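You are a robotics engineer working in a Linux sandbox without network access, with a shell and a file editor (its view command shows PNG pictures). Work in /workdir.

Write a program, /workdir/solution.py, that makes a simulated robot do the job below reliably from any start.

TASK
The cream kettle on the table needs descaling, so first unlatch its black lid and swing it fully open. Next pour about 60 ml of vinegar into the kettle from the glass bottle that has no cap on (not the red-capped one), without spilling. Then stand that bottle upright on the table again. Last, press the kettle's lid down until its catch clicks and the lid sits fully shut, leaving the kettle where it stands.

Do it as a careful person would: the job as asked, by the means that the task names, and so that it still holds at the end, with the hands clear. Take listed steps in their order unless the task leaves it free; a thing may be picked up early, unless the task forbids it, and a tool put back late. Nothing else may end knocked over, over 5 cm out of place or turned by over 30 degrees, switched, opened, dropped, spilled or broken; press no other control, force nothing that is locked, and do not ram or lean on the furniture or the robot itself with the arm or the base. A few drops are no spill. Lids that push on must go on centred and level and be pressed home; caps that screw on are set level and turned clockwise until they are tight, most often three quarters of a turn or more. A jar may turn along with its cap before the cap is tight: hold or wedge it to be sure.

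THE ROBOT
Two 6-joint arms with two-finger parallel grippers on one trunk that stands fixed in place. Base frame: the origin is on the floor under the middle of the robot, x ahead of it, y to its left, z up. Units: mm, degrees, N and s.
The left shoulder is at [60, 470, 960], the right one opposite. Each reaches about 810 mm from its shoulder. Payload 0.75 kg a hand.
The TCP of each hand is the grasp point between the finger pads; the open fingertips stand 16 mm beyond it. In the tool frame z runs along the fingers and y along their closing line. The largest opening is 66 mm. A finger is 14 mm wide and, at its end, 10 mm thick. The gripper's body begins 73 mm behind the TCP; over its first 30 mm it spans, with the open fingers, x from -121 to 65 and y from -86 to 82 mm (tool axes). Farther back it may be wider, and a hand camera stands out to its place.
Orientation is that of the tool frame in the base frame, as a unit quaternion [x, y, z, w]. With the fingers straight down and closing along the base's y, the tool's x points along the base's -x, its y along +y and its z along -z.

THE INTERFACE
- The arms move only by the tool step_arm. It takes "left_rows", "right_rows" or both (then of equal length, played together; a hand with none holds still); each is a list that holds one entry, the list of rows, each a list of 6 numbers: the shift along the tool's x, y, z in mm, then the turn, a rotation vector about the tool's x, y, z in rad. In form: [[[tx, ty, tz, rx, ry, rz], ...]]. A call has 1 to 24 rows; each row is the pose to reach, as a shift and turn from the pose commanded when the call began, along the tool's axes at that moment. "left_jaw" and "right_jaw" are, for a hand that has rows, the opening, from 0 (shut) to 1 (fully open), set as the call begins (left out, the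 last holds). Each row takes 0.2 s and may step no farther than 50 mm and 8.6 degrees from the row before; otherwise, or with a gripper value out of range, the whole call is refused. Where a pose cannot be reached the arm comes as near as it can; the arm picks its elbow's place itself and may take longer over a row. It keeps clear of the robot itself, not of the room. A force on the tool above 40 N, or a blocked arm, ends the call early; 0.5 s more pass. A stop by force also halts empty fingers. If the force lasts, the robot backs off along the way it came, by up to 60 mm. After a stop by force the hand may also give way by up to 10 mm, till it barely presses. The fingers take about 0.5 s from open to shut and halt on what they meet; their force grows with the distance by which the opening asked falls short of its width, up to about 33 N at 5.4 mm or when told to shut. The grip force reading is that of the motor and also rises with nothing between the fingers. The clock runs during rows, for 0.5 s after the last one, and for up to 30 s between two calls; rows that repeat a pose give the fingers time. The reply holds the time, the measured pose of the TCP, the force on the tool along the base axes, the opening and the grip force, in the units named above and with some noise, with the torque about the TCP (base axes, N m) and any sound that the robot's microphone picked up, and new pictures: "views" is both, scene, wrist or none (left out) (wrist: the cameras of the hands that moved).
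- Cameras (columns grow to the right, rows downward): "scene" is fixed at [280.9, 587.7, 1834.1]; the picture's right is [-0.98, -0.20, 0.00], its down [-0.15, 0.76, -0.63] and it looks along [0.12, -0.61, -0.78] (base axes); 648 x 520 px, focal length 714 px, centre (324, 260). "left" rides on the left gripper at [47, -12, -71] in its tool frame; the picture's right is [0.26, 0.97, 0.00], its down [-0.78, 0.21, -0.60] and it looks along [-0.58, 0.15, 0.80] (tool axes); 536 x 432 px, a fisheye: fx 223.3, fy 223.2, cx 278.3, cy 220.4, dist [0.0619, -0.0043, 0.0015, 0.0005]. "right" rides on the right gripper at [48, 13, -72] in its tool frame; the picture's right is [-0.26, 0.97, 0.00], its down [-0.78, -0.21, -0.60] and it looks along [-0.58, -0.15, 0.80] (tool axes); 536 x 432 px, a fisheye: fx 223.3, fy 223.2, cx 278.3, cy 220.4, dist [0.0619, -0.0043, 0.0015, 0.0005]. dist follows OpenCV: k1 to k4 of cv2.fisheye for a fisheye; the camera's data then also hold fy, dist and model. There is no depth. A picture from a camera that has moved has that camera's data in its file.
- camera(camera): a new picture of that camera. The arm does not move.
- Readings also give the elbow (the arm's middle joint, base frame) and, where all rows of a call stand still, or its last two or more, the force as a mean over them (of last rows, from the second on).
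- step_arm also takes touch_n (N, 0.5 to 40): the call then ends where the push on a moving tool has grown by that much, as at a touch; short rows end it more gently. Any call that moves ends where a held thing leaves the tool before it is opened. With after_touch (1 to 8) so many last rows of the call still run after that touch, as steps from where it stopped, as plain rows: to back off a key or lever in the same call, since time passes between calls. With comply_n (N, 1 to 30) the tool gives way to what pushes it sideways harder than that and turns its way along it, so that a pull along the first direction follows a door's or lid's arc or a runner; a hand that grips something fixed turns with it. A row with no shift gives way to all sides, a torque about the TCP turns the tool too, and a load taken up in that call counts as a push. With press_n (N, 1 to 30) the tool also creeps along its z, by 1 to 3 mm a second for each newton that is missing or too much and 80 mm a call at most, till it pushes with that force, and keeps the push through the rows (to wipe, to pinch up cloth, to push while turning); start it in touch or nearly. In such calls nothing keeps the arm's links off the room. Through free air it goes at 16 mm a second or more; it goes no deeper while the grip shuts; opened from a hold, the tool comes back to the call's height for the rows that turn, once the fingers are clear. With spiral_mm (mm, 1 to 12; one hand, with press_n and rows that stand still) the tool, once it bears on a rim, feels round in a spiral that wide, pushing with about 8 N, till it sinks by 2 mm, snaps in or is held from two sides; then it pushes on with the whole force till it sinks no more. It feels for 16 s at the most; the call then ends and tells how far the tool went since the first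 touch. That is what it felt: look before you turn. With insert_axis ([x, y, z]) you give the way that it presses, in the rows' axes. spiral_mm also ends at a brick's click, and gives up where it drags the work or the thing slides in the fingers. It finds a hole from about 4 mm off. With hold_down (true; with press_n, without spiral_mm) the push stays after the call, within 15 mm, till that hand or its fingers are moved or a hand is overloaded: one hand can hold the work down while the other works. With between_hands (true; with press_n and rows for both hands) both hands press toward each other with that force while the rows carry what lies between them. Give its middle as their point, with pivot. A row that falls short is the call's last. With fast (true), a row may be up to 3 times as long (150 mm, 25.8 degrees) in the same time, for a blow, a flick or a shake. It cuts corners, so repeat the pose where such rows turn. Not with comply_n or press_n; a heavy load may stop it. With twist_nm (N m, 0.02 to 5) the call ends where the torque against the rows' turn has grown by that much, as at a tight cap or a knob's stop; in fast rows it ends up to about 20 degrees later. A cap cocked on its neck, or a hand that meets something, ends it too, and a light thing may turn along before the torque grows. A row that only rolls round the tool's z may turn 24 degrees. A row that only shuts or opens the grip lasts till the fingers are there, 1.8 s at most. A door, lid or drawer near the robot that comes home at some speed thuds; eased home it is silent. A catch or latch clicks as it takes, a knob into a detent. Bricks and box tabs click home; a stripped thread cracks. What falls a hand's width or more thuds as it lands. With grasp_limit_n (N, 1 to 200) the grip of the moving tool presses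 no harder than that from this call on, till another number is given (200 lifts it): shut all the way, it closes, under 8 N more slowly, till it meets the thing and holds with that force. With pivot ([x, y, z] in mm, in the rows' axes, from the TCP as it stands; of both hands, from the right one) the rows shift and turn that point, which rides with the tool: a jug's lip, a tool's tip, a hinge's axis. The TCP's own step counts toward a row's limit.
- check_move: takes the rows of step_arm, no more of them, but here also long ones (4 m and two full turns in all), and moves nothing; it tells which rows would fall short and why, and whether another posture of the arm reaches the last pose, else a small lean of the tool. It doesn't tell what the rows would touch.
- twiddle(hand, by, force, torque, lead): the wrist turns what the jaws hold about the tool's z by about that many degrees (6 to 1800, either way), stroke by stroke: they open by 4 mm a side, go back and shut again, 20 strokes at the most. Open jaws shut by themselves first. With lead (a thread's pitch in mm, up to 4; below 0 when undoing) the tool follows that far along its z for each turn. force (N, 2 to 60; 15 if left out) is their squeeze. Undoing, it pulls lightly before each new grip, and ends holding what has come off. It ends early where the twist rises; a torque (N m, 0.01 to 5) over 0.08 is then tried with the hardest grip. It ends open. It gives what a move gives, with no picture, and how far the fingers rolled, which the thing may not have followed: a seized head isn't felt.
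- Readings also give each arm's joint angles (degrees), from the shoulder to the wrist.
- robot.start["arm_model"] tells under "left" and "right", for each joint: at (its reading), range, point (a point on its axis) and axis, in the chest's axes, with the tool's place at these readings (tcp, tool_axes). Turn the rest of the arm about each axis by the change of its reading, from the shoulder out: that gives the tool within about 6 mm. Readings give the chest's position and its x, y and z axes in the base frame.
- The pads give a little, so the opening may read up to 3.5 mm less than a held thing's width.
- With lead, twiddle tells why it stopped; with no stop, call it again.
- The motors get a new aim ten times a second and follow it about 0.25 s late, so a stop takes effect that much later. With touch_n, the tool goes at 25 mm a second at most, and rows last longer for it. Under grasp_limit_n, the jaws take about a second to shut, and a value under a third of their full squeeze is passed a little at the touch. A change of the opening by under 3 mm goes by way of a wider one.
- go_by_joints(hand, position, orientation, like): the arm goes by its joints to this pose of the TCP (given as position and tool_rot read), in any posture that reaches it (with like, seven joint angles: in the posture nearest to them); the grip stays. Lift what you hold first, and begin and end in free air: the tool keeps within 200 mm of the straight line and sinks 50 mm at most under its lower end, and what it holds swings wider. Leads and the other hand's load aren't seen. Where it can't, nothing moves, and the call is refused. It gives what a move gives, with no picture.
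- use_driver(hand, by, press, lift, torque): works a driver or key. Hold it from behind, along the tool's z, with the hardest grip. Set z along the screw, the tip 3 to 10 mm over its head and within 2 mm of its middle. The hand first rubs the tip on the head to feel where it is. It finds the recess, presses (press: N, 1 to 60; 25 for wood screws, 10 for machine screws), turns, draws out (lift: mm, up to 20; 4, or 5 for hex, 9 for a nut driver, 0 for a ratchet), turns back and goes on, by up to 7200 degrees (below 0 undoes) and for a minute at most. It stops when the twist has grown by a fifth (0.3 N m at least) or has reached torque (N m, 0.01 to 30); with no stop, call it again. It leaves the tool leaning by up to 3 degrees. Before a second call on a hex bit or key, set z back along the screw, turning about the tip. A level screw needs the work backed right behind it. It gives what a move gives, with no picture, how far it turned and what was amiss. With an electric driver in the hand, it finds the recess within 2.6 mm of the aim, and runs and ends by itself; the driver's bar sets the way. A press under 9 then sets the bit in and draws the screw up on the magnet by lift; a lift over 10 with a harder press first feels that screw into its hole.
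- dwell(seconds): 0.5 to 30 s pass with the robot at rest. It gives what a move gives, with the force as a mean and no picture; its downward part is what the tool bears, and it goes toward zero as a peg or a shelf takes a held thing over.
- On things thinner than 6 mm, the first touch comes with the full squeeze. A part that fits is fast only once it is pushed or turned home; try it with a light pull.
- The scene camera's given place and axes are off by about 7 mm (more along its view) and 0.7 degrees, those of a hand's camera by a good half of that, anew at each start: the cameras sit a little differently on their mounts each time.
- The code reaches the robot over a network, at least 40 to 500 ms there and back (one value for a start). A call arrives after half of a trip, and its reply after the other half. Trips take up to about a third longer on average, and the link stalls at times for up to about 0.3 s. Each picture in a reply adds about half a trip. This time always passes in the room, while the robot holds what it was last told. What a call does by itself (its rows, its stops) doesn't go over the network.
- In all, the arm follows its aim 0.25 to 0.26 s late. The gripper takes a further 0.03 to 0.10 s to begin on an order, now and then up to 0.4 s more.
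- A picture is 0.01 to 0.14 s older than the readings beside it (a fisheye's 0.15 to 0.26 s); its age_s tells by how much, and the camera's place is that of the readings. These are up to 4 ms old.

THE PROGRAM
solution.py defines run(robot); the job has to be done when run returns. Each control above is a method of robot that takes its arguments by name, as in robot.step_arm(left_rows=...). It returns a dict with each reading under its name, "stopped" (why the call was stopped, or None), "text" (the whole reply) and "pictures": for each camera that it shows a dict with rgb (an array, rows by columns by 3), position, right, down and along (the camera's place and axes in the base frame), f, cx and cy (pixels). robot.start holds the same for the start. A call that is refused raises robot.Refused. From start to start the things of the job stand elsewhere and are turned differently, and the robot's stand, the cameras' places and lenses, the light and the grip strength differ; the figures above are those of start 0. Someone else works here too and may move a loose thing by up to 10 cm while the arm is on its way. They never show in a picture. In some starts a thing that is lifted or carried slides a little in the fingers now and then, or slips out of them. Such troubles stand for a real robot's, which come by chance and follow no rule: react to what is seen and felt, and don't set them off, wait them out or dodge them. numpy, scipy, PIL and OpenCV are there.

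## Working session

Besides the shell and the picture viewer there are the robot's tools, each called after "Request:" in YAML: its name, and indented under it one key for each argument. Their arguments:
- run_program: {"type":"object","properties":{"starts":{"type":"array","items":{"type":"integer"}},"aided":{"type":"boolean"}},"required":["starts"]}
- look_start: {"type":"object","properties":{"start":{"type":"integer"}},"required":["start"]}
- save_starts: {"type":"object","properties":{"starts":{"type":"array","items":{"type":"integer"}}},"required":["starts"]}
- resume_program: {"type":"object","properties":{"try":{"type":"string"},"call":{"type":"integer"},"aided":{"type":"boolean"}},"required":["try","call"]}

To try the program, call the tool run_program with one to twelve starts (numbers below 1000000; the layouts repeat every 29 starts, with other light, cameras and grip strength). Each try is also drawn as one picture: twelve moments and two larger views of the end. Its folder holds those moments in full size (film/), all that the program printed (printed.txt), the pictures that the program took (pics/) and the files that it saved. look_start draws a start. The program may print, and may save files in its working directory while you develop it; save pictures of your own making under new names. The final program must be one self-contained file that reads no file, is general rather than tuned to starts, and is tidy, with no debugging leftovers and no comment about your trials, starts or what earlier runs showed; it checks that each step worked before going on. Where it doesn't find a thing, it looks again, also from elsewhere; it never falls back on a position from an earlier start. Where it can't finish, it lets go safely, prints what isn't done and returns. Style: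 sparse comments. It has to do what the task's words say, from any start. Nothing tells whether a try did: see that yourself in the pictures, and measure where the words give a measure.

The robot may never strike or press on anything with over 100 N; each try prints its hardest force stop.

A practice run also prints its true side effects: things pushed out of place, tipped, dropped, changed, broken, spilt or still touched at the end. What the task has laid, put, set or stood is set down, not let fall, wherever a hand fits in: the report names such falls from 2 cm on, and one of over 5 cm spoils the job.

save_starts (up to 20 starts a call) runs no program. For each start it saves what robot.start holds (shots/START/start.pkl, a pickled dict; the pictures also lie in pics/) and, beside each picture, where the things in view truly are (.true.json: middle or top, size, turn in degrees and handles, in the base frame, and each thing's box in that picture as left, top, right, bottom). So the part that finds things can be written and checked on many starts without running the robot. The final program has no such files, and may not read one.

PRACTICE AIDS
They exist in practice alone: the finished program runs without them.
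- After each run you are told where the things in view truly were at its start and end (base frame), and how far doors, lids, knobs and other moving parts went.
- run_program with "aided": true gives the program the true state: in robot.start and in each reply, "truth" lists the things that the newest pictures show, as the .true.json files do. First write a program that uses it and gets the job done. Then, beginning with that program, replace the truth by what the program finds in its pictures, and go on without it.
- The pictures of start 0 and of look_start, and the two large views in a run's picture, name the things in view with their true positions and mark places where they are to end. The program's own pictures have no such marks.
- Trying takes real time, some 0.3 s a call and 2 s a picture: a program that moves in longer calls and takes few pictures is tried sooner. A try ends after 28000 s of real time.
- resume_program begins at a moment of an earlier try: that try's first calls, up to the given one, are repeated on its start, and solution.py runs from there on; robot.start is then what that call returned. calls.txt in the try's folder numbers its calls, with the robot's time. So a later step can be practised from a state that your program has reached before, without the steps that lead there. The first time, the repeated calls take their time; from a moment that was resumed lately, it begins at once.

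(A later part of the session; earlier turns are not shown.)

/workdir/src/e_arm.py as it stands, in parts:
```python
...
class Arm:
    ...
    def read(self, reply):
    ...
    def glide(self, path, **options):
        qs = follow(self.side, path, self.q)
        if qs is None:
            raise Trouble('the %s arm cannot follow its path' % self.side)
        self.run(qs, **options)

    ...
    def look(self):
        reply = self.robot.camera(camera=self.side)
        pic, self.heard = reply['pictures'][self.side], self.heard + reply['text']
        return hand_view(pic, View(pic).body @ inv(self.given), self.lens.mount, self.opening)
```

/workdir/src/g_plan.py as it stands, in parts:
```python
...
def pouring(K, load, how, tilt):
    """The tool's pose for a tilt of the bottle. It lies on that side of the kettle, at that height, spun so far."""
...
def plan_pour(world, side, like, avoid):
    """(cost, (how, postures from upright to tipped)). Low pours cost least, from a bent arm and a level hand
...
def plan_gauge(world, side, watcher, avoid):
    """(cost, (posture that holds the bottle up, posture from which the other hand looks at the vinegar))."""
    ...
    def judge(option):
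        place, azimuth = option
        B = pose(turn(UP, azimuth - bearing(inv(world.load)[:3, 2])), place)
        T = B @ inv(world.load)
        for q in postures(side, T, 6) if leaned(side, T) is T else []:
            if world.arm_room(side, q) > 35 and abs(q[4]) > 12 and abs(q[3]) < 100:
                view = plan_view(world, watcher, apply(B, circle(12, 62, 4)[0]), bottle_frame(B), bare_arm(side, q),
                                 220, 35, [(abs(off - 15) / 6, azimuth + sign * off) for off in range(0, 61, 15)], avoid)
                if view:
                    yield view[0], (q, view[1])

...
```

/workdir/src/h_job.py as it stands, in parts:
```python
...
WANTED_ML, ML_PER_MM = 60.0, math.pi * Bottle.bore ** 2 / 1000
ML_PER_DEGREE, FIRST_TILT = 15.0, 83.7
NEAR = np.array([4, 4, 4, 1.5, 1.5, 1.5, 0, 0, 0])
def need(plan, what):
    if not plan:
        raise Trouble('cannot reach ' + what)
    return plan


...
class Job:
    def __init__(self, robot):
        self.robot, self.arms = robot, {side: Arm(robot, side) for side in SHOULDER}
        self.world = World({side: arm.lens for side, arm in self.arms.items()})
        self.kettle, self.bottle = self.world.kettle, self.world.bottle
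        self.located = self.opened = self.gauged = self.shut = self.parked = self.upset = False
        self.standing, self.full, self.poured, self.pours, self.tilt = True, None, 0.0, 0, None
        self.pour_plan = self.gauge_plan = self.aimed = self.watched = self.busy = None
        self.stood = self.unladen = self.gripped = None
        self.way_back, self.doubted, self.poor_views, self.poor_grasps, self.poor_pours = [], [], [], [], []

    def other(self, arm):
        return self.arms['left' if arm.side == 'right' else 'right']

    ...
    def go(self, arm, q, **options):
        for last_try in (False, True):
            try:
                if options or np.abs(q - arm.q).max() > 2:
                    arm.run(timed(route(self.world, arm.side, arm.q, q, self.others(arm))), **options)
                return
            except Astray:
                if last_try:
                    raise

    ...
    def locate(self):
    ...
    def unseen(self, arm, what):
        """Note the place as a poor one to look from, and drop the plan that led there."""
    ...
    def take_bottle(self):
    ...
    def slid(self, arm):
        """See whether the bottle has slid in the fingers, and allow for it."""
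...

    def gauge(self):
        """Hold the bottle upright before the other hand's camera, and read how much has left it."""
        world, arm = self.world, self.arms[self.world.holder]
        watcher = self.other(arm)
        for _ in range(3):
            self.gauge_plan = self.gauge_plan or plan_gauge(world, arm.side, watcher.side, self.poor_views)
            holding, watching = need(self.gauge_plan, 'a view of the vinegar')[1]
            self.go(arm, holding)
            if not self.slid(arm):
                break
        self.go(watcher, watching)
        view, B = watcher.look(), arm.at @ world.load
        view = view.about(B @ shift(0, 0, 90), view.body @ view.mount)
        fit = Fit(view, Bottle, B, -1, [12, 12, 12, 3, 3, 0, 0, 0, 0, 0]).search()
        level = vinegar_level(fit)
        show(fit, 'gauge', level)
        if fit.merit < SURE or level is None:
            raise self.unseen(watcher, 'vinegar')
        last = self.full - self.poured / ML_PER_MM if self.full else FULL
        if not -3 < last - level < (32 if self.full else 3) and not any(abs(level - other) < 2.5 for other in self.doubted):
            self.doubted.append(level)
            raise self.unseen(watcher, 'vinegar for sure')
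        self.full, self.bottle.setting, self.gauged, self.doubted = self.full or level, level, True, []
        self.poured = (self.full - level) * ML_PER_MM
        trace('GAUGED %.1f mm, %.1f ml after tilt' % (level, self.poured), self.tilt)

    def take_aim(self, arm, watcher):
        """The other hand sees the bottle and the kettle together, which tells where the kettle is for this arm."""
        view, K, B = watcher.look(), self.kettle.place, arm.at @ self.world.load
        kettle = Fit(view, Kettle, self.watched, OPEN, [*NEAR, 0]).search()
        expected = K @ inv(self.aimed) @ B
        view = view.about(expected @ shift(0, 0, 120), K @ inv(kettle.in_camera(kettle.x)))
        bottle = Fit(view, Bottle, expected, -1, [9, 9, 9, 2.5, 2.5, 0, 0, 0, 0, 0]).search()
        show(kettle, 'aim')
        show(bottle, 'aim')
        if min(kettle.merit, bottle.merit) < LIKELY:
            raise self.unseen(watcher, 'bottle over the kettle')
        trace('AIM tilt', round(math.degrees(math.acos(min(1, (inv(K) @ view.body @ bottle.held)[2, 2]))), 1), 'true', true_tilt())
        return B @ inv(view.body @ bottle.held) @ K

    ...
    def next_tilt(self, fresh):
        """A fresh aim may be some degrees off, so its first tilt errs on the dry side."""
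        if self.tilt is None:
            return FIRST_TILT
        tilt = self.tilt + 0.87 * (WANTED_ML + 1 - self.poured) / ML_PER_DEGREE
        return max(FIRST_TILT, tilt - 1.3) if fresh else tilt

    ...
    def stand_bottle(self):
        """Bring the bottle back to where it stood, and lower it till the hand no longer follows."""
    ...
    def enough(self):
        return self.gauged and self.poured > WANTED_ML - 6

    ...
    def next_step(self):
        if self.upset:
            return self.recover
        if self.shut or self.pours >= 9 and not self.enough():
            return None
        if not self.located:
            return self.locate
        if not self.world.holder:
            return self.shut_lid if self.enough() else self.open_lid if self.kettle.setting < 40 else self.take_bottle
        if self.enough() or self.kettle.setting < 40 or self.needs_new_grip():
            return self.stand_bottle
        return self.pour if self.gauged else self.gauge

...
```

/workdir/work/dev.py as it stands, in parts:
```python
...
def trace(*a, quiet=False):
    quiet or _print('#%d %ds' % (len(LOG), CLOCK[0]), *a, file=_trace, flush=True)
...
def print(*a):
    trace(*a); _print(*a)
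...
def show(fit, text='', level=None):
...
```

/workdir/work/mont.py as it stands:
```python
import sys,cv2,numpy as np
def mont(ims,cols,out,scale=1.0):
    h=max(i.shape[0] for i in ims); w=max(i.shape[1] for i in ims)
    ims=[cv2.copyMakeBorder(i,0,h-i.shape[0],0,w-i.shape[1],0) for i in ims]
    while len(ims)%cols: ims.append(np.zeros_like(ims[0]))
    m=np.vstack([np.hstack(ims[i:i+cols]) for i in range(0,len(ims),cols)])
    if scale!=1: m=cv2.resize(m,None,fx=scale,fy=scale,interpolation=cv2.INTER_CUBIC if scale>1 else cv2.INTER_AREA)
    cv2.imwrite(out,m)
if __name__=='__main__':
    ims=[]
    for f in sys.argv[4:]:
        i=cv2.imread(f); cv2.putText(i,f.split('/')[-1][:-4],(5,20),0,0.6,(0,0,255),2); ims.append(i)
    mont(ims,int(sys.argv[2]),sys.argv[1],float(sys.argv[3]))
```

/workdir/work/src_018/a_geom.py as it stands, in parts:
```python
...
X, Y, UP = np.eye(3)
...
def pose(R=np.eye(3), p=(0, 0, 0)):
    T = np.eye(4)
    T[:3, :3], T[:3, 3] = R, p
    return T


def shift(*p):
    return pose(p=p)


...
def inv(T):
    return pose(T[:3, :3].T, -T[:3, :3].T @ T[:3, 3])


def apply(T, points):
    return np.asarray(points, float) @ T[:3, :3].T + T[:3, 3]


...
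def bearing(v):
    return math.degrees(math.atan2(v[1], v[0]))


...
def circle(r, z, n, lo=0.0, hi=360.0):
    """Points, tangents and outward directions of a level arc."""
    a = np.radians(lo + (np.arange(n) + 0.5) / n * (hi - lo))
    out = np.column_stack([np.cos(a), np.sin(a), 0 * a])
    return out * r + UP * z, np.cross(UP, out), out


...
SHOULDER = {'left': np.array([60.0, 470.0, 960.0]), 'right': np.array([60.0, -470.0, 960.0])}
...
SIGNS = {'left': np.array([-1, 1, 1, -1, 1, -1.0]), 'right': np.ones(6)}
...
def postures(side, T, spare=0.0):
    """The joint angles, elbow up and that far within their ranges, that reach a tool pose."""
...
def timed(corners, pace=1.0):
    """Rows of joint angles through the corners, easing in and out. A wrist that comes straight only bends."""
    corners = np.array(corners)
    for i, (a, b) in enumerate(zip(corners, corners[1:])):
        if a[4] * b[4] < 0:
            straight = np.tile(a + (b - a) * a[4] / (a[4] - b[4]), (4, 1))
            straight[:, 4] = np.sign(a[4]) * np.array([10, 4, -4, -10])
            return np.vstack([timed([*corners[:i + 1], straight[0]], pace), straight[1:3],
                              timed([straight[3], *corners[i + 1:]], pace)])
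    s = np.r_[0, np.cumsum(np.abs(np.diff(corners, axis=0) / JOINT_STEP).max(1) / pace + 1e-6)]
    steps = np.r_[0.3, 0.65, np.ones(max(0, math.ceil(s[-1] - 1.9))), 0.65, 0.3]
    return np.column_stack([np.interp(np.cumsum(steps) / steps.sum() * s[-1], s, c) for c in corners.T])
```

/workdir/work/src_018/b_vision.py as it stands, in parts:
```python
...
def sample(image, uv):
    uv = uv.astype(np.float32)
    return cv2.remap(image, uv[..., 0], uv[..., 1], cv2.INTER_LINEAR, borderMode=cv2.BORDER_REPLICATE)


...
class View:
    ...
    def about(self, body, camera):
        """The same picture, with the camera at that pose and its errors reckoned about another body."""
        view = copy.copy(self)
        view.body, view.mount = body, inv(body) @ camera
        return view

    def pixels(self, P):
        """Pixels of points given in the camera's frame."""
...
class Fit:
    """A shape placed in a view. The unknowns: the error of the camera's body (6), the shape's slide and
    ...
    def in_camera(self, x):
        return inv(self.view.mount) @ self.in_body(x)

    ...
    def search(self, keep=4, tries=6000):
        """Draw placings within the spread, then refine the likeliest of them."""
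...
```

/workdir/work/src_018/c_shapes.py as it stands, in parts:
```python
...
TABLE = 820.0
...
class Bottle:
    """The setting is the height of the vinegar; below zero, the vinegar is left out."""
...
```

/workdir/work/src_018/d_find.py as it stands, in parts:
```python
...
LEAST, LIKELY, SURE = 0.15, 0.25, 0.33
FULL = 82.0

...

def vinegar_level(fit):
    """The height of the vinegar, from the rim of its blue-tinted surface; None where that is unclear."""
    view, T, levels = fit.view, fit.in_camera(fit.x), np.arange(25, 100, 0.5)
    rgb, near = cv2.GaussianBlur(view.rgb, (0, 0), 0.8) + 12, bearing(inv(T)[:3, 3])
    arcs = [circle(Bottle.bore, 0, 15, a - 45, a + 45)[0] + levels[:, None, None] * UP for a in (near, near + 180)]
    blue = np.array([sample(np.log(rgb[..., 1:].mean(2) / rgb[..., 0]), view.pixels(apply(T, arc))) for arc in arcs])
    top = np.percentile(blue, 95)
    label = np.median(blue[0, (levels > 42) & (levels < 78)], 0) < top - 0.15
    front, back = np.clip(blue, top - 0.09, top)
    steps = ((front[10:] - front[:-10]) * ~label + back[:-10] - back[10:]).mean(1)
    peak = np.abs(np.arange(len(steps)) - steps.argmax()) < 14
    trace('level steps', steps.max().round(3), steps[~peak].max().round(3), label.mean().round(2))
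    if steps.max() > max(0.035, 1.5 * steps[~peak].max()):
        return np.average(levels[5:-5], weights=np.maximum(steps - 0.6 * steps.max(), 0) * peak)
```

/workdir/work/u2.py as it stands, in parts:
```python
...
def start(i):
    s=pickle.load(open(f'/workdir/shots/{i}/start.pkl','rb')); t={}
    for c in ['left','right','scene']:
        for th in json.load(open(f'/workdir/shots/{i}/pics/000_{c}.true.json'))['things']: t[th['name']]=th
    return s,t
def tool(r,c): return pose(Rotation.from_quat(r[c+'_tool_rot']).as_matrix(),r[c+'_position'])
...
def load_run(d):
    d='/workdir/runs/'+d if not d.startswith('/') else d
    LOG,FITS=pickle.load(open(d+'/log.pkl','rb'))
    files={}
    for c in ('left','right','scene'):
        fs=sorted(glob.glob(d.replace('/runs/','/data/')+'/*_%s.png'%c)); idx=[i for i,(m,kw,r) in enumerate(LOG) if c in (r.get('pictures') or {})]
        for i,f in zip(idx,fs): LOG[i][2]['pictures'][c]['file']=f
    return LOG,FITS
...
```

```bash
cd /workdir/work; cat > t_q2.py <<'EOF'
from u2 import *
L,F=load_run(sys.argv[1]); side=sys.argv[2]
aim=tool(L[0][2],side)
for i,(m,kw,r) in enumerate(L):
    if m!='step_arm' or side+'_rows' not in kw: continue
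    rows=[aim@pose(cv2.Rodrigues(np.array(x[3:]))[0],x[:3]) for x in kw[side+'_rows'][0]]
    bad=r['stopped'] or 'out of reach' in r['text']
    if 'out of reach' in r['text']:
        print(i+1,[l for l in r['text'].split('\n') if 'reach' in l], np.round(r[side+'_joint angles']))
        for k,T in enumerate(rows): print('  ',k+1,[q.round(1) for q in postures(side,T,-3)])
    aim=tool(r,side) if bad else rows[-1]
EOF
python3 t_q2.py 021_start14 right | cut -c1-200; python3 t_q2.py 018_start10 right | cut -c1-200;  python3 t_q2.py 018_start10 left | cut -c1-200; python3 t_q2.py 018_start1 left | cut -c1-200
```

```text
409 ["right hand out of reach, approached as far as the arm can: row 14 (row 14: the arm can't take that pose from this posture; short by 16.0 mm and 5.0 degrees)"] [-16. -20.   0. 133. -29.  -1.  60.
   1 [array([ -26.8,  -20.8,  161.7,  161.9,   77.6, -110.1]), array([-26.8, -20.8, 161.7, -18.1, -77.6,  69.9])]
   2 [array([ -25.7,  -20.8,  158.7,  162.6,   70.7, -113. ]), array([-25.7, -20.8, 158.7, -17.4, -70.7,  67. ])]
   3 [array([ -24.6,  -20.8,  155.8,  163.4,   63.9, -115.9]), array([-24.6, -20.8, 155.8, -16.6, -63.9,  64.1])]
   4 [array([ -23.5,  -20.7,  152.9,  164.1,   57.1, -118.8]), array([-23.5, -20.7, 152.9, -15.9, -57.1,  61.2])]
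   5 [array([ -22.4,  -20.7,  149.9,  164.9,   50.2, -121.7]), array([-22.4, -20.7, 149.9, -15.1, -50.2,  58.3])]
   6 [array([ -21.3,  -20.7,  147. ,  165.6,   43.4, -124.6]), array([-21.3, -20.7, 147. , -14.4, -43.4,  55.4])]
   7 [array([ -20.2,  -20.6,  144.1,  166.3,   36.6, -127.5]), array([-20.2, -20.6, 144.1, -13.7, -36.6,  52.5])]
   8 [array([ -19.1,  -20.6,  141.1,  167.1,   29.7, -130.4]), array([-19.1, -20.6, 141.1, -12.9, -29.7,  49.6])]
   9 [array([ -18. ,  -20.5,  138.2,  167.8,   22.9, -133.3]), array([-18. , -20.5, 138.2, -12.2, -22.9,  46.7])]
   10 [array([ -16.9,  -20.5,  135.3,  168.5,   16.1, -136.2]), array([-16.9, -20.5, 135.3, -11.5, -16.1,  43.8])]
   11 [array([ -16.2,  -20.4,  133.4,  169. ,   11.6, -138.1]), array([-16.2, -20.4, 133.4, -11. , -11.6,  41.9])]
   12 [array([ -15.9,  -20.4,  132.5,  169.2,    9.6, -139. ]), array([-15.9, -20.4, 132.5, -10.8,  -9.6,  41. ])]
   13 [array([ -15.9,  -20.4,  132.5,  169.2,    3.6, -139. ]), array([-15.9, -20.4, 132.5, -10.8,  -3.6,  41. ])]
   14 [array([-15.9, -20.4, 132.5, -10.8,   4.4,  41. ]), array([ -15.9,  -20.4,  132.5,  169.2,   -4.4, -139. ])]
   15 [array([-15.6, -20.4, 131.6, -10.6,  12.4,  40.2]), array([ -15.6,  -20.4,  131.6,  169.4,  -12.4, -139.8])]
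   16 [array([-14.9, -20.3, 129.8, -10.1,  16.8,  38.4]), array([ -14.9,  -20.3,  129.8,  169.9,  -16.8, -141.6])]
   17 [array([-13.8, -20.3, 127. ,  -9.4,  23.4,  35.6]), array([ -13.8,  -20.3,  127. ,  170.6,  -23.4, -144.4])]
   18 [array([-12.8, -20.2, 124.2,  -8.7,  30. ,  32.8]), array([ -12.8,  -20.2,  124.2,  171.3,  -30. , -147.2])]
   19 [array([-11.7, -20.1, 121.4,  -8. ,  36.7,  30. ]), array([ -11.7,  -20.1,  121.4,  172. ,  -36.7, -150. ])]
   20 [array([-10.6, -20. , 118.5,  -7.3,  43.3,  27.2]), array([ -10.6,  -20. ,  118.5,  172.7,  -43.3, -152.8])]
   21 [array([ -9.6, -19.9, 115.7,  -6.6,  50. ,  24.5]), array([  -9.6,  -19.9,  115.7,  173.4,  -50. , -155.5])]
   22 [array([ -8.5, -19.9, 112.9,  -5.9,  56.6,  21.7]), array([  -8.5,  -19.9,  112.9,  174.1,  -56.6, -158.3])]
   23 [array([ -7.5, -19.9, 110.1,  -5.2,  63.2,  18.9]), array([  -7.5,  -19.9,  110.1,  174.8,  -63.2, -161.1])]
   24 [array([ -6.4, -19.8, 107.3,  -4.5,  69.9,  16.1]), array([  -6.4,  -19.8,  107.3,  175.5,  -69.9, -163.9])]
410 ["right hand out of reach, approached as far as the arm can: row 6 (row 6: the arm can't take that pose from this posture; short by 17.0 mm and 5.0 degrees)"] [-16. -20.   0. 133. -43.  -1.  74.]
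   1 [array([ -16. ,  -19.5,  133.7,  151.6,    2.1, -119.5]), array([-16. , -19.5, 133.7, -28.4,  -2.1,  60.5])]
   2 [array([ -16. ,  -19.5,  133.6,  151.6,    5.4, -119.6]), array([-16. , -19.5, 133.6, -28.4,  -5.4,  60.4])]
   3 [array([ -16. ,  -19.5,  133.5,  151.7,    8.6, -119.7]), array([-16. , -19.5, 133.5, -28.3,  -8.6,  60.3])]
   4 [array([ -16. ,  -19.5,  133.5,  151.7,   10.1, -119.8]), array([-16. , -19.5, 133.5, -28.3, -10.1,  60.2])]
   5 [array([ -16. ,  -19.5,  133.5,  151.7,    3.6, -119.8]), array([-16. , -19.5, 133.5, -28.3,  -3.6,  60.2])]
   6 [array([-16. , -19.5, 133.5, -28.3,   4.4,  60.2]), array([ -16. ,  -19.5,  133.5,  151.7,   -4.4, -119.8])]
   7 [array([-15.6, -19.5, 132.6, -27.7,  12.4,  59. ]), array([ -15.6,  -19.5,  132.6,  152.3,  -12.4, -121. ])]
   8 [array([-14.9, -19.5, 130.7, -26.5,  16.8,  56.3]), array([ -14.9,  -19.5,  130.7,  153.5,  -16.8, -123.7])]
   9 [array([-13.9, -19.5, 127.9, -24.6,  23.4,  52.3]), array([ -13.9,  -19.5,  127.9,  155.4,  -23.4, -127.7])]
   10 [array([-12.8, -19.6, 125. , -22.8,  30. ,  48.2]), array([ -12.8,  -19.6,  125. ,  157.2,  -30. , -131.8])]
   11 [array([-11.8, -19.6, 122.1, -20.9,  36.7,  44.1]), array([ -11.8,  -19.6,  122.1,  159.1,  -36.7, -135.9])]
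   12 [array([-10.7, -19.6, 119.2, -19. ,  43.3,  40.1]), array([ -10.7,  -19.6,  119.2,  161. ,  -43.3, -139.9])]
   13 [array([ -9.6, -19.7, 116.3, -17.1,  50. ,  36. ]), array([  -9.6,  -19.7,  116.3,  162.9,  -50. , -144. ])]
   14 [array([ -8.6, -19.7, 113.4, -15.2,  56.6,  31.9]), array([  -8.6,  -19.7,  113.4,  164.8,  -56.6, -148.1])]
   15 [array([ -7.5, -19.7, 110.6, -13.3,  63.2,  27.8]), array([  -7.5,  -19.7,  110.6,  166.7,  -63.2, -152.2])]
   16 [array([ -6.4, -19.7, 107.7, -11.5,  69.9,  23.8]), array([  -6.4,  -19.7,  107.7,  168.5,  -69.9, -156.2])]
   17 [array([ -5.4, -19.8, 104.8,  -9.6,  76.5,  19.7]), array([  -5.4,  -19.8,  104.8,  170.4,  -76.5, -160.3])]
   18 [array([ -4.3, -19.8, 101.9,  -7.7,  83.2,  15.6]), array([  -4.3,  -19.8,  101.9,  172.3,  -83.2, -164.4])]
   19 [array([ -3.3, -19.8,  99. ,  -5.8,  89.8,  11.6]), array([  -3.3,  -19.8,   99. ,  174.2,  -89.8, -168.4])]
   20 [array([ -2.2, -19.8,  96.1,  -3.9,  96.5,   7.5]), array([  -2.2,  -19.8,   96.1,  176.1,  -96.5, -172.5])]
   21 [array([ -1.1, -19.8,  93.3,  -2.1, 103.1,   3.4]), array([  -1.1,  -19.8,   93.3,  177.9, -103.1, -176.6])]
   22 [array([ -0.4, -19.8,  91.4,  -0.8, 107.4,   0.8])]
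   23 [array([ -0.1, -19.8,  90.5,  -0.3, 109.4,  -0.5])]
   24 [array([ -0.1, -19.8,  90.5,  -0.3, 109.4,  -0.5])]
93 ["right hand out of reach, approached as far as the arm can: row 18 (row 18: the arm can't take that pose from this posture; short by 16.0 mm and 5.0 degrees)"] [ 80. -20.   0. 141.   5.   1. -22.]
   1 [array([ 60.5, -21.8, 126.9, -37.4,  64.2, -17.6]), array([ 60.5, -21.8, 126.9, 142.6, -64.2, 162.4])]
   2 [array([ 62.7, -22.2, 127.7, -34.1,  60.2, -18.9]), array([ 62.7, -22.2, 127.7, 145.9, -60.2, 161.1])]
   3 [array([ 64.4, -22.7, 128.4, -31.6,  57.3, -19.9]), array([ 64.4, -22.7, 128.4, 148.4, -57.3, 160.1])]
   4 [array([ 66. , -22.9, 129. , -29.1,  54.2, -21. ]), array([ 66. , -22.9, 129. , 150.9, -54.2, 159. ])]
   5 [array([ 67.7, -23.4, 129.7, -26.6,  51.2, -22. ]), array([ 67.7, -23.4, 129.7, 153.4, -51.2, 158. ])]
   6 [array([ 69.3, -23.6, 130.3, -24. ,  48.1, -23.1]), array([ 69.3, -23.6, 130.3, 156. , -48.1, 156.9])]
   7 [array([ 71. , -24. , 130.9, -21.5,  45.1, -24.1]), array([ 71. , -24. , 130.9, 158.5, -45.1, 155.9])]
   8 [array([ 72.7, -24.3, 131.6, -19. ,  42. , -25.2]), array([ 72.7, -24.3, 131.6, 161. , -42. , 154.8])]
   9 [array([ 76. , -25. , 132.9, -14. ,  35.9, -27.3]), array([ 76. , -25. , 132.9, 166. , -35.9, 152.7])]
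   10 [array([ 79.3, -25.6, 134.2,  -8.9,  29.8, -29.4]), array([ 79.3, -25.6, 134.2, 171.1, -29.8, 150.6])]
   11 [array([ 82.6, -26.3, 135.5,  -3.9,  23.7, -31.5]), array([ 82.6, -26.3, 135.5, 176.1, -23.7, 148.5])]
   12 [array([ 85.8, -26.9, 136.8,   1.2,  17.7, -33.5])]
   13 [array([ 84.4, -24.9, 138.1,   3.6,  15.6, -31.7]), array([  84.4,  -24.9,  138.1, -176.4,  -15.6,  148.3])]
   14 [array([ 82.9, -22.7, 139.2,   7.3,  13.6, -31.1]), array([  82.9,  -22.7,  139.2, -172.7,  -13.6,  148.9])]
   15 [array([ 81.2, -20.5, 140.8,  11.2,  11. , -29.7]), array([  81.2,  -20.5,  140.8, -168.8,  -11. ,  150.3])]
   16 [array([ 80.3, -19.5, 141.5,  13.1,   9.8, -29.1]), array([  80.3,  -19.5,  141.5, -166.9,   -9.8,  150.9])]
   17 [array([ 80.3, -19.5, 141.5,  13.1,   3.8, -29.1]), array([  80.3,  -19.5,  141.5, -166.9,   -3.8,  150.9])]
   18 [array([  80.3,  -19.5,  141.5, -166.9,    4.2,  150.9]), array([ 80.3, -19.5, 141.5,  13.1,  -4.2, -29.1])]
   19 [array([  79.6,  -18.7,  142.2, -165.3,   12.2,  151.5]), array([ 79.6, -18.7, 142.2,  14.7, -12.2, -28.5])]
   20 [array([  78. ,  -16.8,  143.6, -161.8,   16.7,  152.8]), array([ 78. , -16.8, 143.6,  18.2, -16.7, -27.2])]
   21 [array([  76.8,  -15.4,  144.8, -158.8,   20.2,  153.4]), array([ 76.8, -15.4, 144.8,  21.2, -20.2, -26.6])]
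   22 [array([  75.6,  -13.8,  145.7, -156.4,   23.6,  154.7]), array([ 75.6, -13.8, 145.7,  23.6, -23.6, -25.3])]
   23 [array([  74.4,  -12.5,  146.9, -153.5,   27.1,  155.3]), array([ 74.4, -12.5, 146.9,  26.5, -27.1, -24.7])]
   24 [array([  73.2,  -10.9,  147.8, -151. ,   30.4,  156.6]), array([ 73.2, -10.9, 147.8,  29. , -30.4, -23.4])]
34 ["left hand out of reach, approached as far as the arm can: row 1 (row 1: the arm can't take that pose from this posture; short by 0.0 mm and 3.0 degrees)"] [  77.   18.    0.   88.  -80.   87. -16
   1 [array([-76.2,  19.9,  87.8,  78.3,  86.8, 163. ]), array([ -76.2,   19.9,   87.8, -101.7,  -86.8,  -17. ])]
   2 [array([-76.2,  19.9,  87.8,  78.3,  86.8, 163. ]), array([ -76.2,   19.9,   87.8, -101.7,  -86.8,  -17. ])]
   3 [array([-76.2,  19.9,  87.8,  78.3,  86.8, 163. ]), array([ -76.2,   19.9,   87.8, -101.7,  -86.8,  -17. ])]
   4 [array([-76.2,  19.9,  87.8,  78.3,  86.8, 163. ]), array([ -76.2,   19.9,   87.8, -101.7,  -86.8,  -17. ])]
   5 [array([-76.2,  19.9,  87.8,  78.3,  86.8, 163. ]), array([ -76.2,   19.9,   87.8, -101.7,  -86.8,  -17. ])]
```

```bash
cd /workdir/work; cat > t_q3.py <<'EOF'
from u2 import *
s,t=start(0); print([(j['range']) for j in s['arm_model']['left']['joints']] if 'joints' in s['arm_model']['left'] else s['arm_model']['left'])
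Q=[];cross=[]
for d in sorted(glob.glob('/workdir/runs/0*_start*')):
    if not os.path.exists(d+'/log.pkl') or d.split('/')[-1]<'012': continue
    L,F=pickle.load(open(d+'/log.pkl','rb')); last={}
    for i,(m,kw,r) in enumerate(L):
        for side in SHOULDER:
            if side+'_joint angles' in r:
                q=np.delete(r[side+'_joint angles'],2)*SIGNS[side]; Q.append(q)
                if side in last and last[side][4]*q[4]<0 and side+'_rows' in kw: cross.append((d[-11:],i,side,last[side].round(),q.round(),'out of reach' in r['text']))
                last[side]=q
Q=np.array(Q); print(Q.min(0).round(),Q.max(0).round()); print(Q[np.abs(Q[:,5])>155].round()[::8]); print(len(cross))
for c in cross:
    if max(c[3][2],c[4][2])>120: print(*c)
EOF
python3 t_q3.py
```

```text
{'at': [-0.17, -19.23, 0.0, 90.89, 0.02, 108.86, -0.23], 'range': [[-175.0, 175.0], [-104.0, 70.0], [0.0, 0.0], [2.0, 178.0], [-175.0, 175.0], [-105.0, 126.0], [-175.0, 175.0]], 'point': [[60.0, 470.0, -48.0], [60.0, 470.0, 0.0], [60.0, 470.0, 0.0], [17.4, 469.9, 302.9], [207.2, 470.4, 365.8], [302.2, 470.7, 397.3], [301.2, 470.7, 292.5]], 'axis': [[0.0, 0.0, -1.0], [-0.0029, 1.0, 0.0], [0.0, 0.0, 0.0], [-0.0029, 1.0, 0.0], [-0.9492, -0.0028, -0.3147], [-0.0028, 1.0, -0.0003], [0.009, 0.0004, 1.0]], 'slides': [False, False, False, False, False, False, False], 'tcp': [300.4, 470.6, 197.5], 'tool_axes': [[-1.0, 0.0004, 0.0082], [0.0004, 1.0, -0.0004], [-0.0082, -0.0004, -1.0]]}
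[ -97.  -35.   28. -166.  -96. -164.] [ 99.  57. 166. 125. 126. 173.]
[[  57.   38.   30.   12.   96.  155.]
 [ -52.   36.   34.  -17.   96. -164.]
 [ -52.   33.   44.  -17.   89. -162.]
 [ -56.   31.   43.   -7.   97. -158.]
 [ -77.   18.   88.   80.   87.  162.]
 [ -82.   21.   84.   79.   96.  159.]
 [ -76.   18.   88.   81.   88.  160.]
 [  56.   36.   41.    9.   85.  157.]
 [ -75.   35.   65.   86.   91.  171.]
 [ -80.   36.   66.   89.   96.  164.]
 [ -77.   34.   70.   89.   89.  166.]
 [ -74.   35.   68.   91.   88.  162.]
 [  52.   34.   81.  -70.  -58.  156.]
 [  51.   36.   78.  -70.  -58.  159.]]
162
/012_start1 46 right [ 38. -13. 112.  13.  47. -14.] [ 42.   9. 154.  -0. -63.  -0.] False
012_start10 37 right [  0. -20.  91.   1. 109.   0.] [ 58. -33. 138. 114. -46.   5.] False
012_start10 56 right [ 37.  -1. 145.  46. -50. -21.] [  25.   -4.  115.   94.   49. -109.] False
/012_start2 42 right [ 24. -14. 127.  57.  60.   1.] [ 27.   8. 156. -56. -70.  13.] False
/012_start2 63 right [ 25.   0. 121. -77. -52.  58.] [ 71.  11. 102. -96.  48. 112.] False
/012_start2 87 right [ 25.   1. 121. -77. -51.  58.] [ 70.  11. 102. -97.  48. 113.] False
/012_start2 107 right [ 25.   1. 121. -77. -51.  58.] [ 70.  11. 102. -97.  48. 113.] False
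/012_start2 139 right [ 28.  10. 154. -57. -71.  17.] [ 11. -18. 113. -25.  47.  16.] False
/012_start3 42 right [ 42. -27. 128. -27.  49. -56.] [ 20.   3. 162.   0. -61.  -2.] False
/012_start3 131 right [ 25.   1. 121. -75. -51.  57.] [  54.   20.   90.   86.   44. -100.] False
/012_start3 166 right [ 21.  13. 157.   1. -75.   1.] [  6. -25. 128. -11.  12.  16.] False
/015_start1 86 right [ 38. -13. 113.  13.  47. -14.] [ 42.   8. 154.   2. -61.   0.] False
/015_start1 107 right [ 25.   6. 124. -71. -54.  46.] [ 58.  14.  62.  34.  16. -37.] False
/015_start1 134 right [ 25.   6. 125. -69. -53.  45.] [ 65.  14.  59.  33.  32. -45.] False
/015_start1 159 right [ 25.   6. 124. -69. -54.  45.] [ 65.  15.  59.  33.  32. -45.] False
/015_start1 196 right [ 39.  12. 152.  -4. -66.   1.] [ 22. -15. 126.  -5.  42.   6.] False
015_start10 39 right [  0. -19.  91.   1. 109.   0.] [ 53. -32. 133. 103. -35.   4.] False
015_start10 59 right [ 25.   1. 121. -77. -52.  58.] [ 25. -13. 120.  47.  14. -67.] False
015_start10 161 right [  25.   -3.  114.   89.   48. -103.] [ 36.   0. 144.  48. -45. -20.] False
/015_start4 136 right [ -3. -20. 132.  56.  66.  -3.] [ 60.  -8. 160.  81. -49. -19.] False
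/015_start4 239 right [ 78.  18. 154.  56. -79. -10.] [ 52. -23. 127.  46.   5. -34.] False
/015_start5 46 right [ 45. -18. 116.  13.  49. -15.] [ 50.   6. 158.   1. -64.  -1.] False
/015_start5 135 right [ 44.   8. 156.  -9. -66.   5.] [ 18. -20. 116.  -6.  56.   6.] False
/017_start1 74 right [ 38. -13. 112.  13.  47. -15.] [ 42.   9. 154.  -0. -63.  -0.] False
/017_start1 96 right [ 25.   6. 124. -70. -53.  47.] [ 75.  17.  58.  32.  17. -45.] False
/017_start1 123 right [ 25.   6. 124. -69. -53.  46.] [ 75.  17.  58.  32.  17. -44.] False
/017_start1 148 right [ 25.   6. 124. -69. -53.  46.] [ 75.  17.  58.  33.  17. -46.] False
/017_start1 184 right [ 40.  13. 153.  -2. -67.   1.] [  5. -23. 117.  -8.  68.  -1.] False
017_start10 27 right [ -0. -19.  91.   1. 109.  -0.] [ 52. -32. 133. 103. -34.   4.] False
017_start10 96 right [ 57.  11. 160.  56. -75.  -5.] [ 38. -28. 128.  52.  12. -38.] False
017_start11 26 right [ 25.   4.  92.  12.  51. -12.] [ 29.  19. 132.   0. -51.  -0.] False
017_start11 46 right [ 25.   0. 121. -79. -51.  60.] [ 41.   3.  73.  43.  17. -47.] False
017_start11 134 right [ 30.  19. 128.   2. -44.  -1.] [  5. -20.  98.  -9.  96.  11.] False
/017_start5 28 right [ 45. -19. 116.  13.  49. -16.] [ 50.   6. 158.  -0. -64.  -1.] False
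/017_start5 183 right [  25.   -4.  114.   82.   47. -101.] [ 47.  -3. 135. -10. -24.  10.] False
/017_start5 195 right [ 44.  -9. 154. -13. -36.  10.] [  0. -21.  92.  -1. 106.   1.] False
/017_start6 27 right [ 20. -17. 128.  56.  62.   2.] [ 14. -10. 126. -21. -20.   4.] False
/017_start6 50 right [ 24.   1. 122. -76. -52.  56.] [ 60.   3.  76.  50.  30. -63.] False
/017_start6 77 right [ 25.   1. 121. -75. -51.  56.] [ 60.   3.  76.  50.  31. -64.] False
/017_start6 116 right [ 22.  20. 146. -72. -72.  14.] [ 14.  -9. 110. -33.  36.  -4.] False
/017_start7 26 right [ 23. -12. 112.  13.  47. -14.] [ 27.   9. 154.  -0. -62.  -0.] False
/017_start7 64 right [ 52.   2. 100. -90.  35. 102.] [ 25.   0. 121. -78. -51.  57.] False
/017_start7 72 right [ 25.   0. 121. -76. -51.  56.] [ 56.   5.  92. -81.  40.  88.] False
/017_start7 87 right [ 53.   2. 102. -96.  36. 108.] [ 24.   0. 122. -75. -53.  54.] False
/017_start7 95 right [ 24.   2. 124. -70. -55.  49.] [ 56.   5.  93. -82.  40.  88.] False
/017_start7 111 right [ 53.   1. 102. -93.  35. 104.] [ 24.  -0. 122. -76. -52.  56.] False
/017_start7 117 right [ 24.  -0. 122. -76. -52.  56.] [ 56.   5.  92. -82.  40.  88.] False
/017_start7 133 right [ 53.   1. 101. -93.  35. 104.] [ 24.  -0. 122. -77. -52.  56.] False
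/017_start7 172 right [  1.  -9. 143.  -4.  -1.  29.] [ -0. -20.  90.   0. 109.   1.] False
/017_start8 35 right [ 32.  -8. 106.  12.  48. -14.] [ 36.  11. 149.  -0. -60.   0.] False
/017_start8 117 right [ 25.   1. 121. -69. -56.  52.] [ 77.  16.  74. -86.  38.  84.] False
/018_start1 47 right [ 38. -12. 114.  14.  45. -15.] [ 42.   9. 153.   2. -58.   0.] False
/018_start1 128 right [ 25.   1. 121. -77. -49.  56.] [ 60.  12.  60.  23.  16. -26.] False
/018_start1 174 right [ 40.  14. 152.  -2. -66.   1.] [  5. -23. 117.  -8.  68.  -1.] False
018_start10 93 right [ 80. -20. 141.   5.   1. -22.] [ 58.   6. 160.  61. -71. -12.] False
018_start10 121 right [ 25.   1. 121. -79. -50.  58.] [ 19. -14. 101.  51.  28. -64.] False
018_start10 189 right [  25.   -3.  116.   93.   48. -109.] [ 39.   4. 145.  45. -55. -17.] False
018_start10 207 right [ 56.  12. 159.  56. -74.  -4.] [ 36. -27. 128.  56.  12. -42.] False
/018_start4 104 right [ 76. -18. 124. -40.  65. -17.] [ 42.   0. 166.   3. -62.  -3.] False
/018_start4 153 right [ 24.   2. 122. -75. -52.  55.] [ 74.  11.  92. -78.  83. 111.] False
/018_start4 181 right [ 25.   2. 122. -76. -52.  55.] [ 74.  11.  92. -78.  83. 111.] False
/018_start4 229 right [-20. -26. 165. -12. -86.  70.] [ -4. -22. 108.  -2.  69.  16.] False
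021_start12 48 right [ 34. -16. 117.  13.  45. -15.] [ 38.   8. 154.   2. -59.   0.] False
021_start12 99 right [ 25.   1. 121. -75. -51.  56.] [ 68.  16.  71.  49.  23. -52.] False
021_start12 127 right [ 25.   2. 122. -71. -53.  52.] [ 68.  16.  72.  49.  23. -52.] False
021_start12 176 right [ 36.  26. 153.  -2. -91.  -2.] [-12. -24. 126.  31.  53.  29.] False
021_start13 52 right [ 29. -19. 119.  14.  46. -16.] [ 23.  -3. 164.  18. -59.  12.] False
021_start13 108 right [ 25.   1. 122. -74. -51.  55.] [ 64.  12.  73.  52.  28. -58.] False
021_start13 156 right [ 25.  14. 158.  -9. -76.   1.] [  1. -22. 121. -11.  61.  -1.] False
021_start14 51 right [ 32. -23. 122.  11.  55. -14.] [ 50. -25. 136.  37.  -3. -27.] False
021_start14 340 right [ 59.  11. 162.  33. -75.  -8.] [ 30. -26. 133.   1.   4.  17.] False
021_start14 345 right [ 32. -22. 122.  11.  55. -14.] [ 38.   4. 166.   0. -68.  -1.] False
021_start14 410 right [-16. -20. 133. -43.  -1.  74.] [  0. -20.  91.  -1. 109.   0.] False
/021_start8 45 right [ 32.  -8. 109.  14.  45. -15.] [ 36.  12. 148.  -0. -58.   0.] False
/021_start8 95 right [  25.   -1.  119.  100.   49. -118.] [ 36.  11. 127.   0. -39.   3.] False
/021_start8 114 right [ 35.  12. 147.  -2. -60.   4.] [  9. -17. 106.  -1.  76.  16.] False
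/021_start8 119 right [ 32.  -7. 108.  13.  45. -15.] [ 36.  12. 147.  -0. -57.  -0.] False
/021_start8 134 right [ 36.  13. 127.  -2. -39.   5.] [ 55.   6.  87.  76.  43. -82.] False
/021_start8 212 right [ 35.   9. 147.  -2. -58.   4.] [  7. -21. 103. -12.  89.  16.] False
```

```bash
cd /workdir; python3 - <<'EOF'
p='src/d_find.py'; s=open(p).read()
a=s.index("def vinegar_level(fit):")
s=s[:a]+'''def vinegar_level(fit):
    """The height of the vinegar, from the rim of its blue-tinted surface; None where that is unclear."""
    view, T, levels = fit.view, fit.in_camera(fit.x), np.arange(10, 100, 0.5)
    rgb, near = cv2.GaussianBlur(view.rgb, (0, 0), 0.8) + 12, bearing(inv(T)[:3, 3])
    blueness = np.log(rgb[..., 1:].mean(2) / rgb[..., 0])

    def along(radius, middle):
        arcs = circle(radius, 0, 24, middle - 60, middle + 60)[0] + levels[:, None, None] * UP
        return sample(blueness, view.pixels(apply(T, arcs)))

    plain = np.median([along(40, near), along(40, near + 180), along(20, near + 180)])
    front, back = (along(Bottle.bore, middle) - plain for middle in (near, near + 180))
    label = np.convolve(np.median(front[(levels > 42) & (levels < 76)], 0) < -0.05, [1, 1, 1], 'same') > 0
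    front, back = np.clip([front, back], 0, 0.08) / 0.08
    steps = ((front[8:] - front[:-8]) * ~label + back[:-8] - back[8:]).mean(1)
    peak = np.abs(np.arange(len(steps)) - steps.argmax()) < 14
    trace('level steps', steps.max().round(3), steps[~peak].max().round(3), label.mean().round(2))
    if steps.max() > max(0.3, 1.6 * steps[~peak].max()):
        return np.average(levels[4:-4], weights=np.maximum(steps - 0.6 * steps.max(), 0) * peak)
'''
s=s.replace("FULL = 82.0","FULL = 80.5")
open(p,'w').write(s)

p='src/a_geom.py'; s=open(p).read()
s=s.replace("        if a[4] * b[4] < 0:\n","        if a[4] * b[4] < 0 and abs(a[4]) > 2:\n")
open(p,'w').write(s)

p='src/g_plan.py'; s=open(p).read()
s=s.replace("220, 35, [(abs(off - 15) / 6","220, 42, [(abs(off - 15) / 6")
open(p,'w').write(s)

p='src/h_job.py'; s=open(p).read()
a=s.index("    def gauge(self):"); b=s.index("    def take_aim(self")
s=s[:a]+'''    def read_level(self, arm, watcher):
        """Hold the bottle upright before the other hand's camera."""
        world = self.world
        for _ in range(3):
            self.gauge_plan = self.gauge_plan or plan_gauge(world, arm.side, watcher.side, self.poor_views)
            holding, watching = need(self.gauge_plan, 'a view of the vinegar')[1]
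            self.go(arm, holding)
            if not self.slid(arm):
                break
        self.go(watcher, watching)
        view, B = watcher.look(), arm.at @ world.load
        view = view.about(B @ shift(0, 0, 90), view.body @ view.mount)
        fit = Fit(view, Bottle, B, -1, [12, 12, 12, 3, 3, 0, 0, 0, 0, 0]).search()
        show(fit, 'gauge', vinegar_level(fit))
        return vinegar_level(fit) if fit.merit > SURE else None

    def gauge(self):
        """See how much has left the bottle. A level that comes as a surprise needs a second view to confirm it."""
        arm, doubted = self.arms[self.world.holder], []
        watcher, last = self.other(arm), self.bottle.setting if self.full else FULL
        for _ in range(4):
            level = self.read_level(arm, watcher)
            if level and (not self.full or level < last + 6):
                if -2.5 < last - level < (32 if self.full else 2.5) or any(abs(level - other) < 2 for other in doubted):
                    break
                doubted.append(level)
            trouble = self.unseen(watcher, 'vinegar')
            trace('doubted', level)
        else:
            raise trouble
        self.full, self.bottle.setting, self.gauged = self.full or level, level, True
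        self.level, self.poured = level, (self.full - level) * ML_PER_MM
        trace('GAUGED %.1f mm, %.1f ml after tilt' % (level, self.poured), self.tilt)

'''+s[b:]
s=s.replace("watcher, last = self.other(arm), self.bottle.setting if self.full else FULL","watcher, last = self.other(arm), (self.full or FULL) - self.poured / ML_PER_MM")
s=s.replace("        self.level, self.poured = level, (self.full - level) * ML_PER_MM\n","        self.poured = (self.full - level) * ML_PER_MM\n")
s=s.replace("self.way_back, self.doubted, self.poor_views, self.poor_grasps, self.poor_pours = [], [], [], [], []","self.way_back, self.poor_views, self.poor_grasps, self.poor_pours = [], [], [], []")
s=s.replace("ML_PER_DEGREE, FIRST_TILT = 15.0, 83.7","ML_PER_DEGREE, FIRST_TILT, LAST_TILT = 15.8, 83.7, 93.0")
s=s.replace("self.tilt + 0.87 * (WANTED_ML + 1 - self.poured) / ML_PER_DEGREE","self.tilt + (WANTED_ML + 1 - self.poured) / ML_PER_DEGREE")
s=s.replace("self.poured > WANTED_ML - 6","self.poured > WANTED_ML - 5")
s=s.replace("        if self.shut or self.pours >= 9 and not self.enough():","        if self.shut or self.gauged and not self.enough() and (self.pours >= 9 or (self.tilt or 0) > LAST_TILT):")
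s=s.replace('''        for last_try in (False, True):
            try:''','''        for last_try in (False, False, True):
            try:''')
open(p,'w').write(s)
EOF
cat > work/x_spill.py <<'EOF'

def spill(robot):
    job = Job(robot); job.locate(); job.take_bottle(); job.gauge()
    arm = job.arms['right']; W = job.world
    K0 = W.kettle.place
    W.kettle.place = pose(K0[:3, :3], [420, -170, TABLE - 100]); W.kettle.setting = 82
    how, qs = plan_pour(W, 'right', arm.q, [])[1]; K = W.kettle.place; W.kettle.place = K0; W.kettle.setting = 0
    job.go(job.arms['left'], job.arms['left'].home); job.go(arm, qs[0])
    arm.glide([pouring(K, W.load, how, t) for t in range(5, 81, 5)])
    arm.glide([pouring(K, W.load, how, t) for t in np.arange(80.5, 88.1, 0.5)])
    robot.dwell(seconds=5)
    arm.glide([pouring(K, W.load, how, t) for t in range(85, -1, -5)])
    job.gauged = False; job.gauge(); job.stand_bottle(); print('gauged', job.poured)
_run = spill
EOF
work/build.sh work/x_spill.py
```

```text
(no output)
```

Request:
run_program:
  starts: [13]
  aided: true

```text
start 13: the program ran to its end; ended at 231 s after 68 calls; force stops 0; side effects: spilled 65 ml or g; kettle was pushed out of place; something was spilt; picture: runs/022_start13/film.png
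truly, at the start (base frame, mm): kettle lid middle [416.0, 104.0, 1019.0], turned to -0.0 degrees (shut 0.0, open 82.0); vinegar bottle middle [441.0, -220.0, 911.0], turned 166.0 degrees; kettle middle [414.0, 76.0, 918.0], turned -94.0 degrees; lid middle [450.0, -300.0, 828.0], turned -90.0 degrees
truly, at the end (base frame, mm): kettle lid middle [379.0, 201.0, 1019.0], turned to -0.0 degrees (shut 0.0, open 82.0); vinegar bottle middle [426.0, -233.0, 911.0], turned 172.0 degrees; kettle middle [359.0, 182.0, 918.0], turned -136.0 degrees; kettle switch middle [274.0, 235.0, 842.0], turned to 0.0 degrees (shut 0.0, open 14.0); lid middle [450.0, -300.0, 828.0], turned -90.0 degrees
truly, parts that move: kettle lid turns from 0 (shut) to 82 (open) degrees: -0 at the start, -0 to -0 on the way, -0 at the end; kettle switch turns from 0 (shut) to 14 (open) degrees: -0 at the start, -0 to -0 on the way, 0 at the end; right table drawer slides from 0 (shut) to 320 (open) mm: 0 at the start, 0 to 0 on the way, 0 at the end
gauged 125.80568586037386
```

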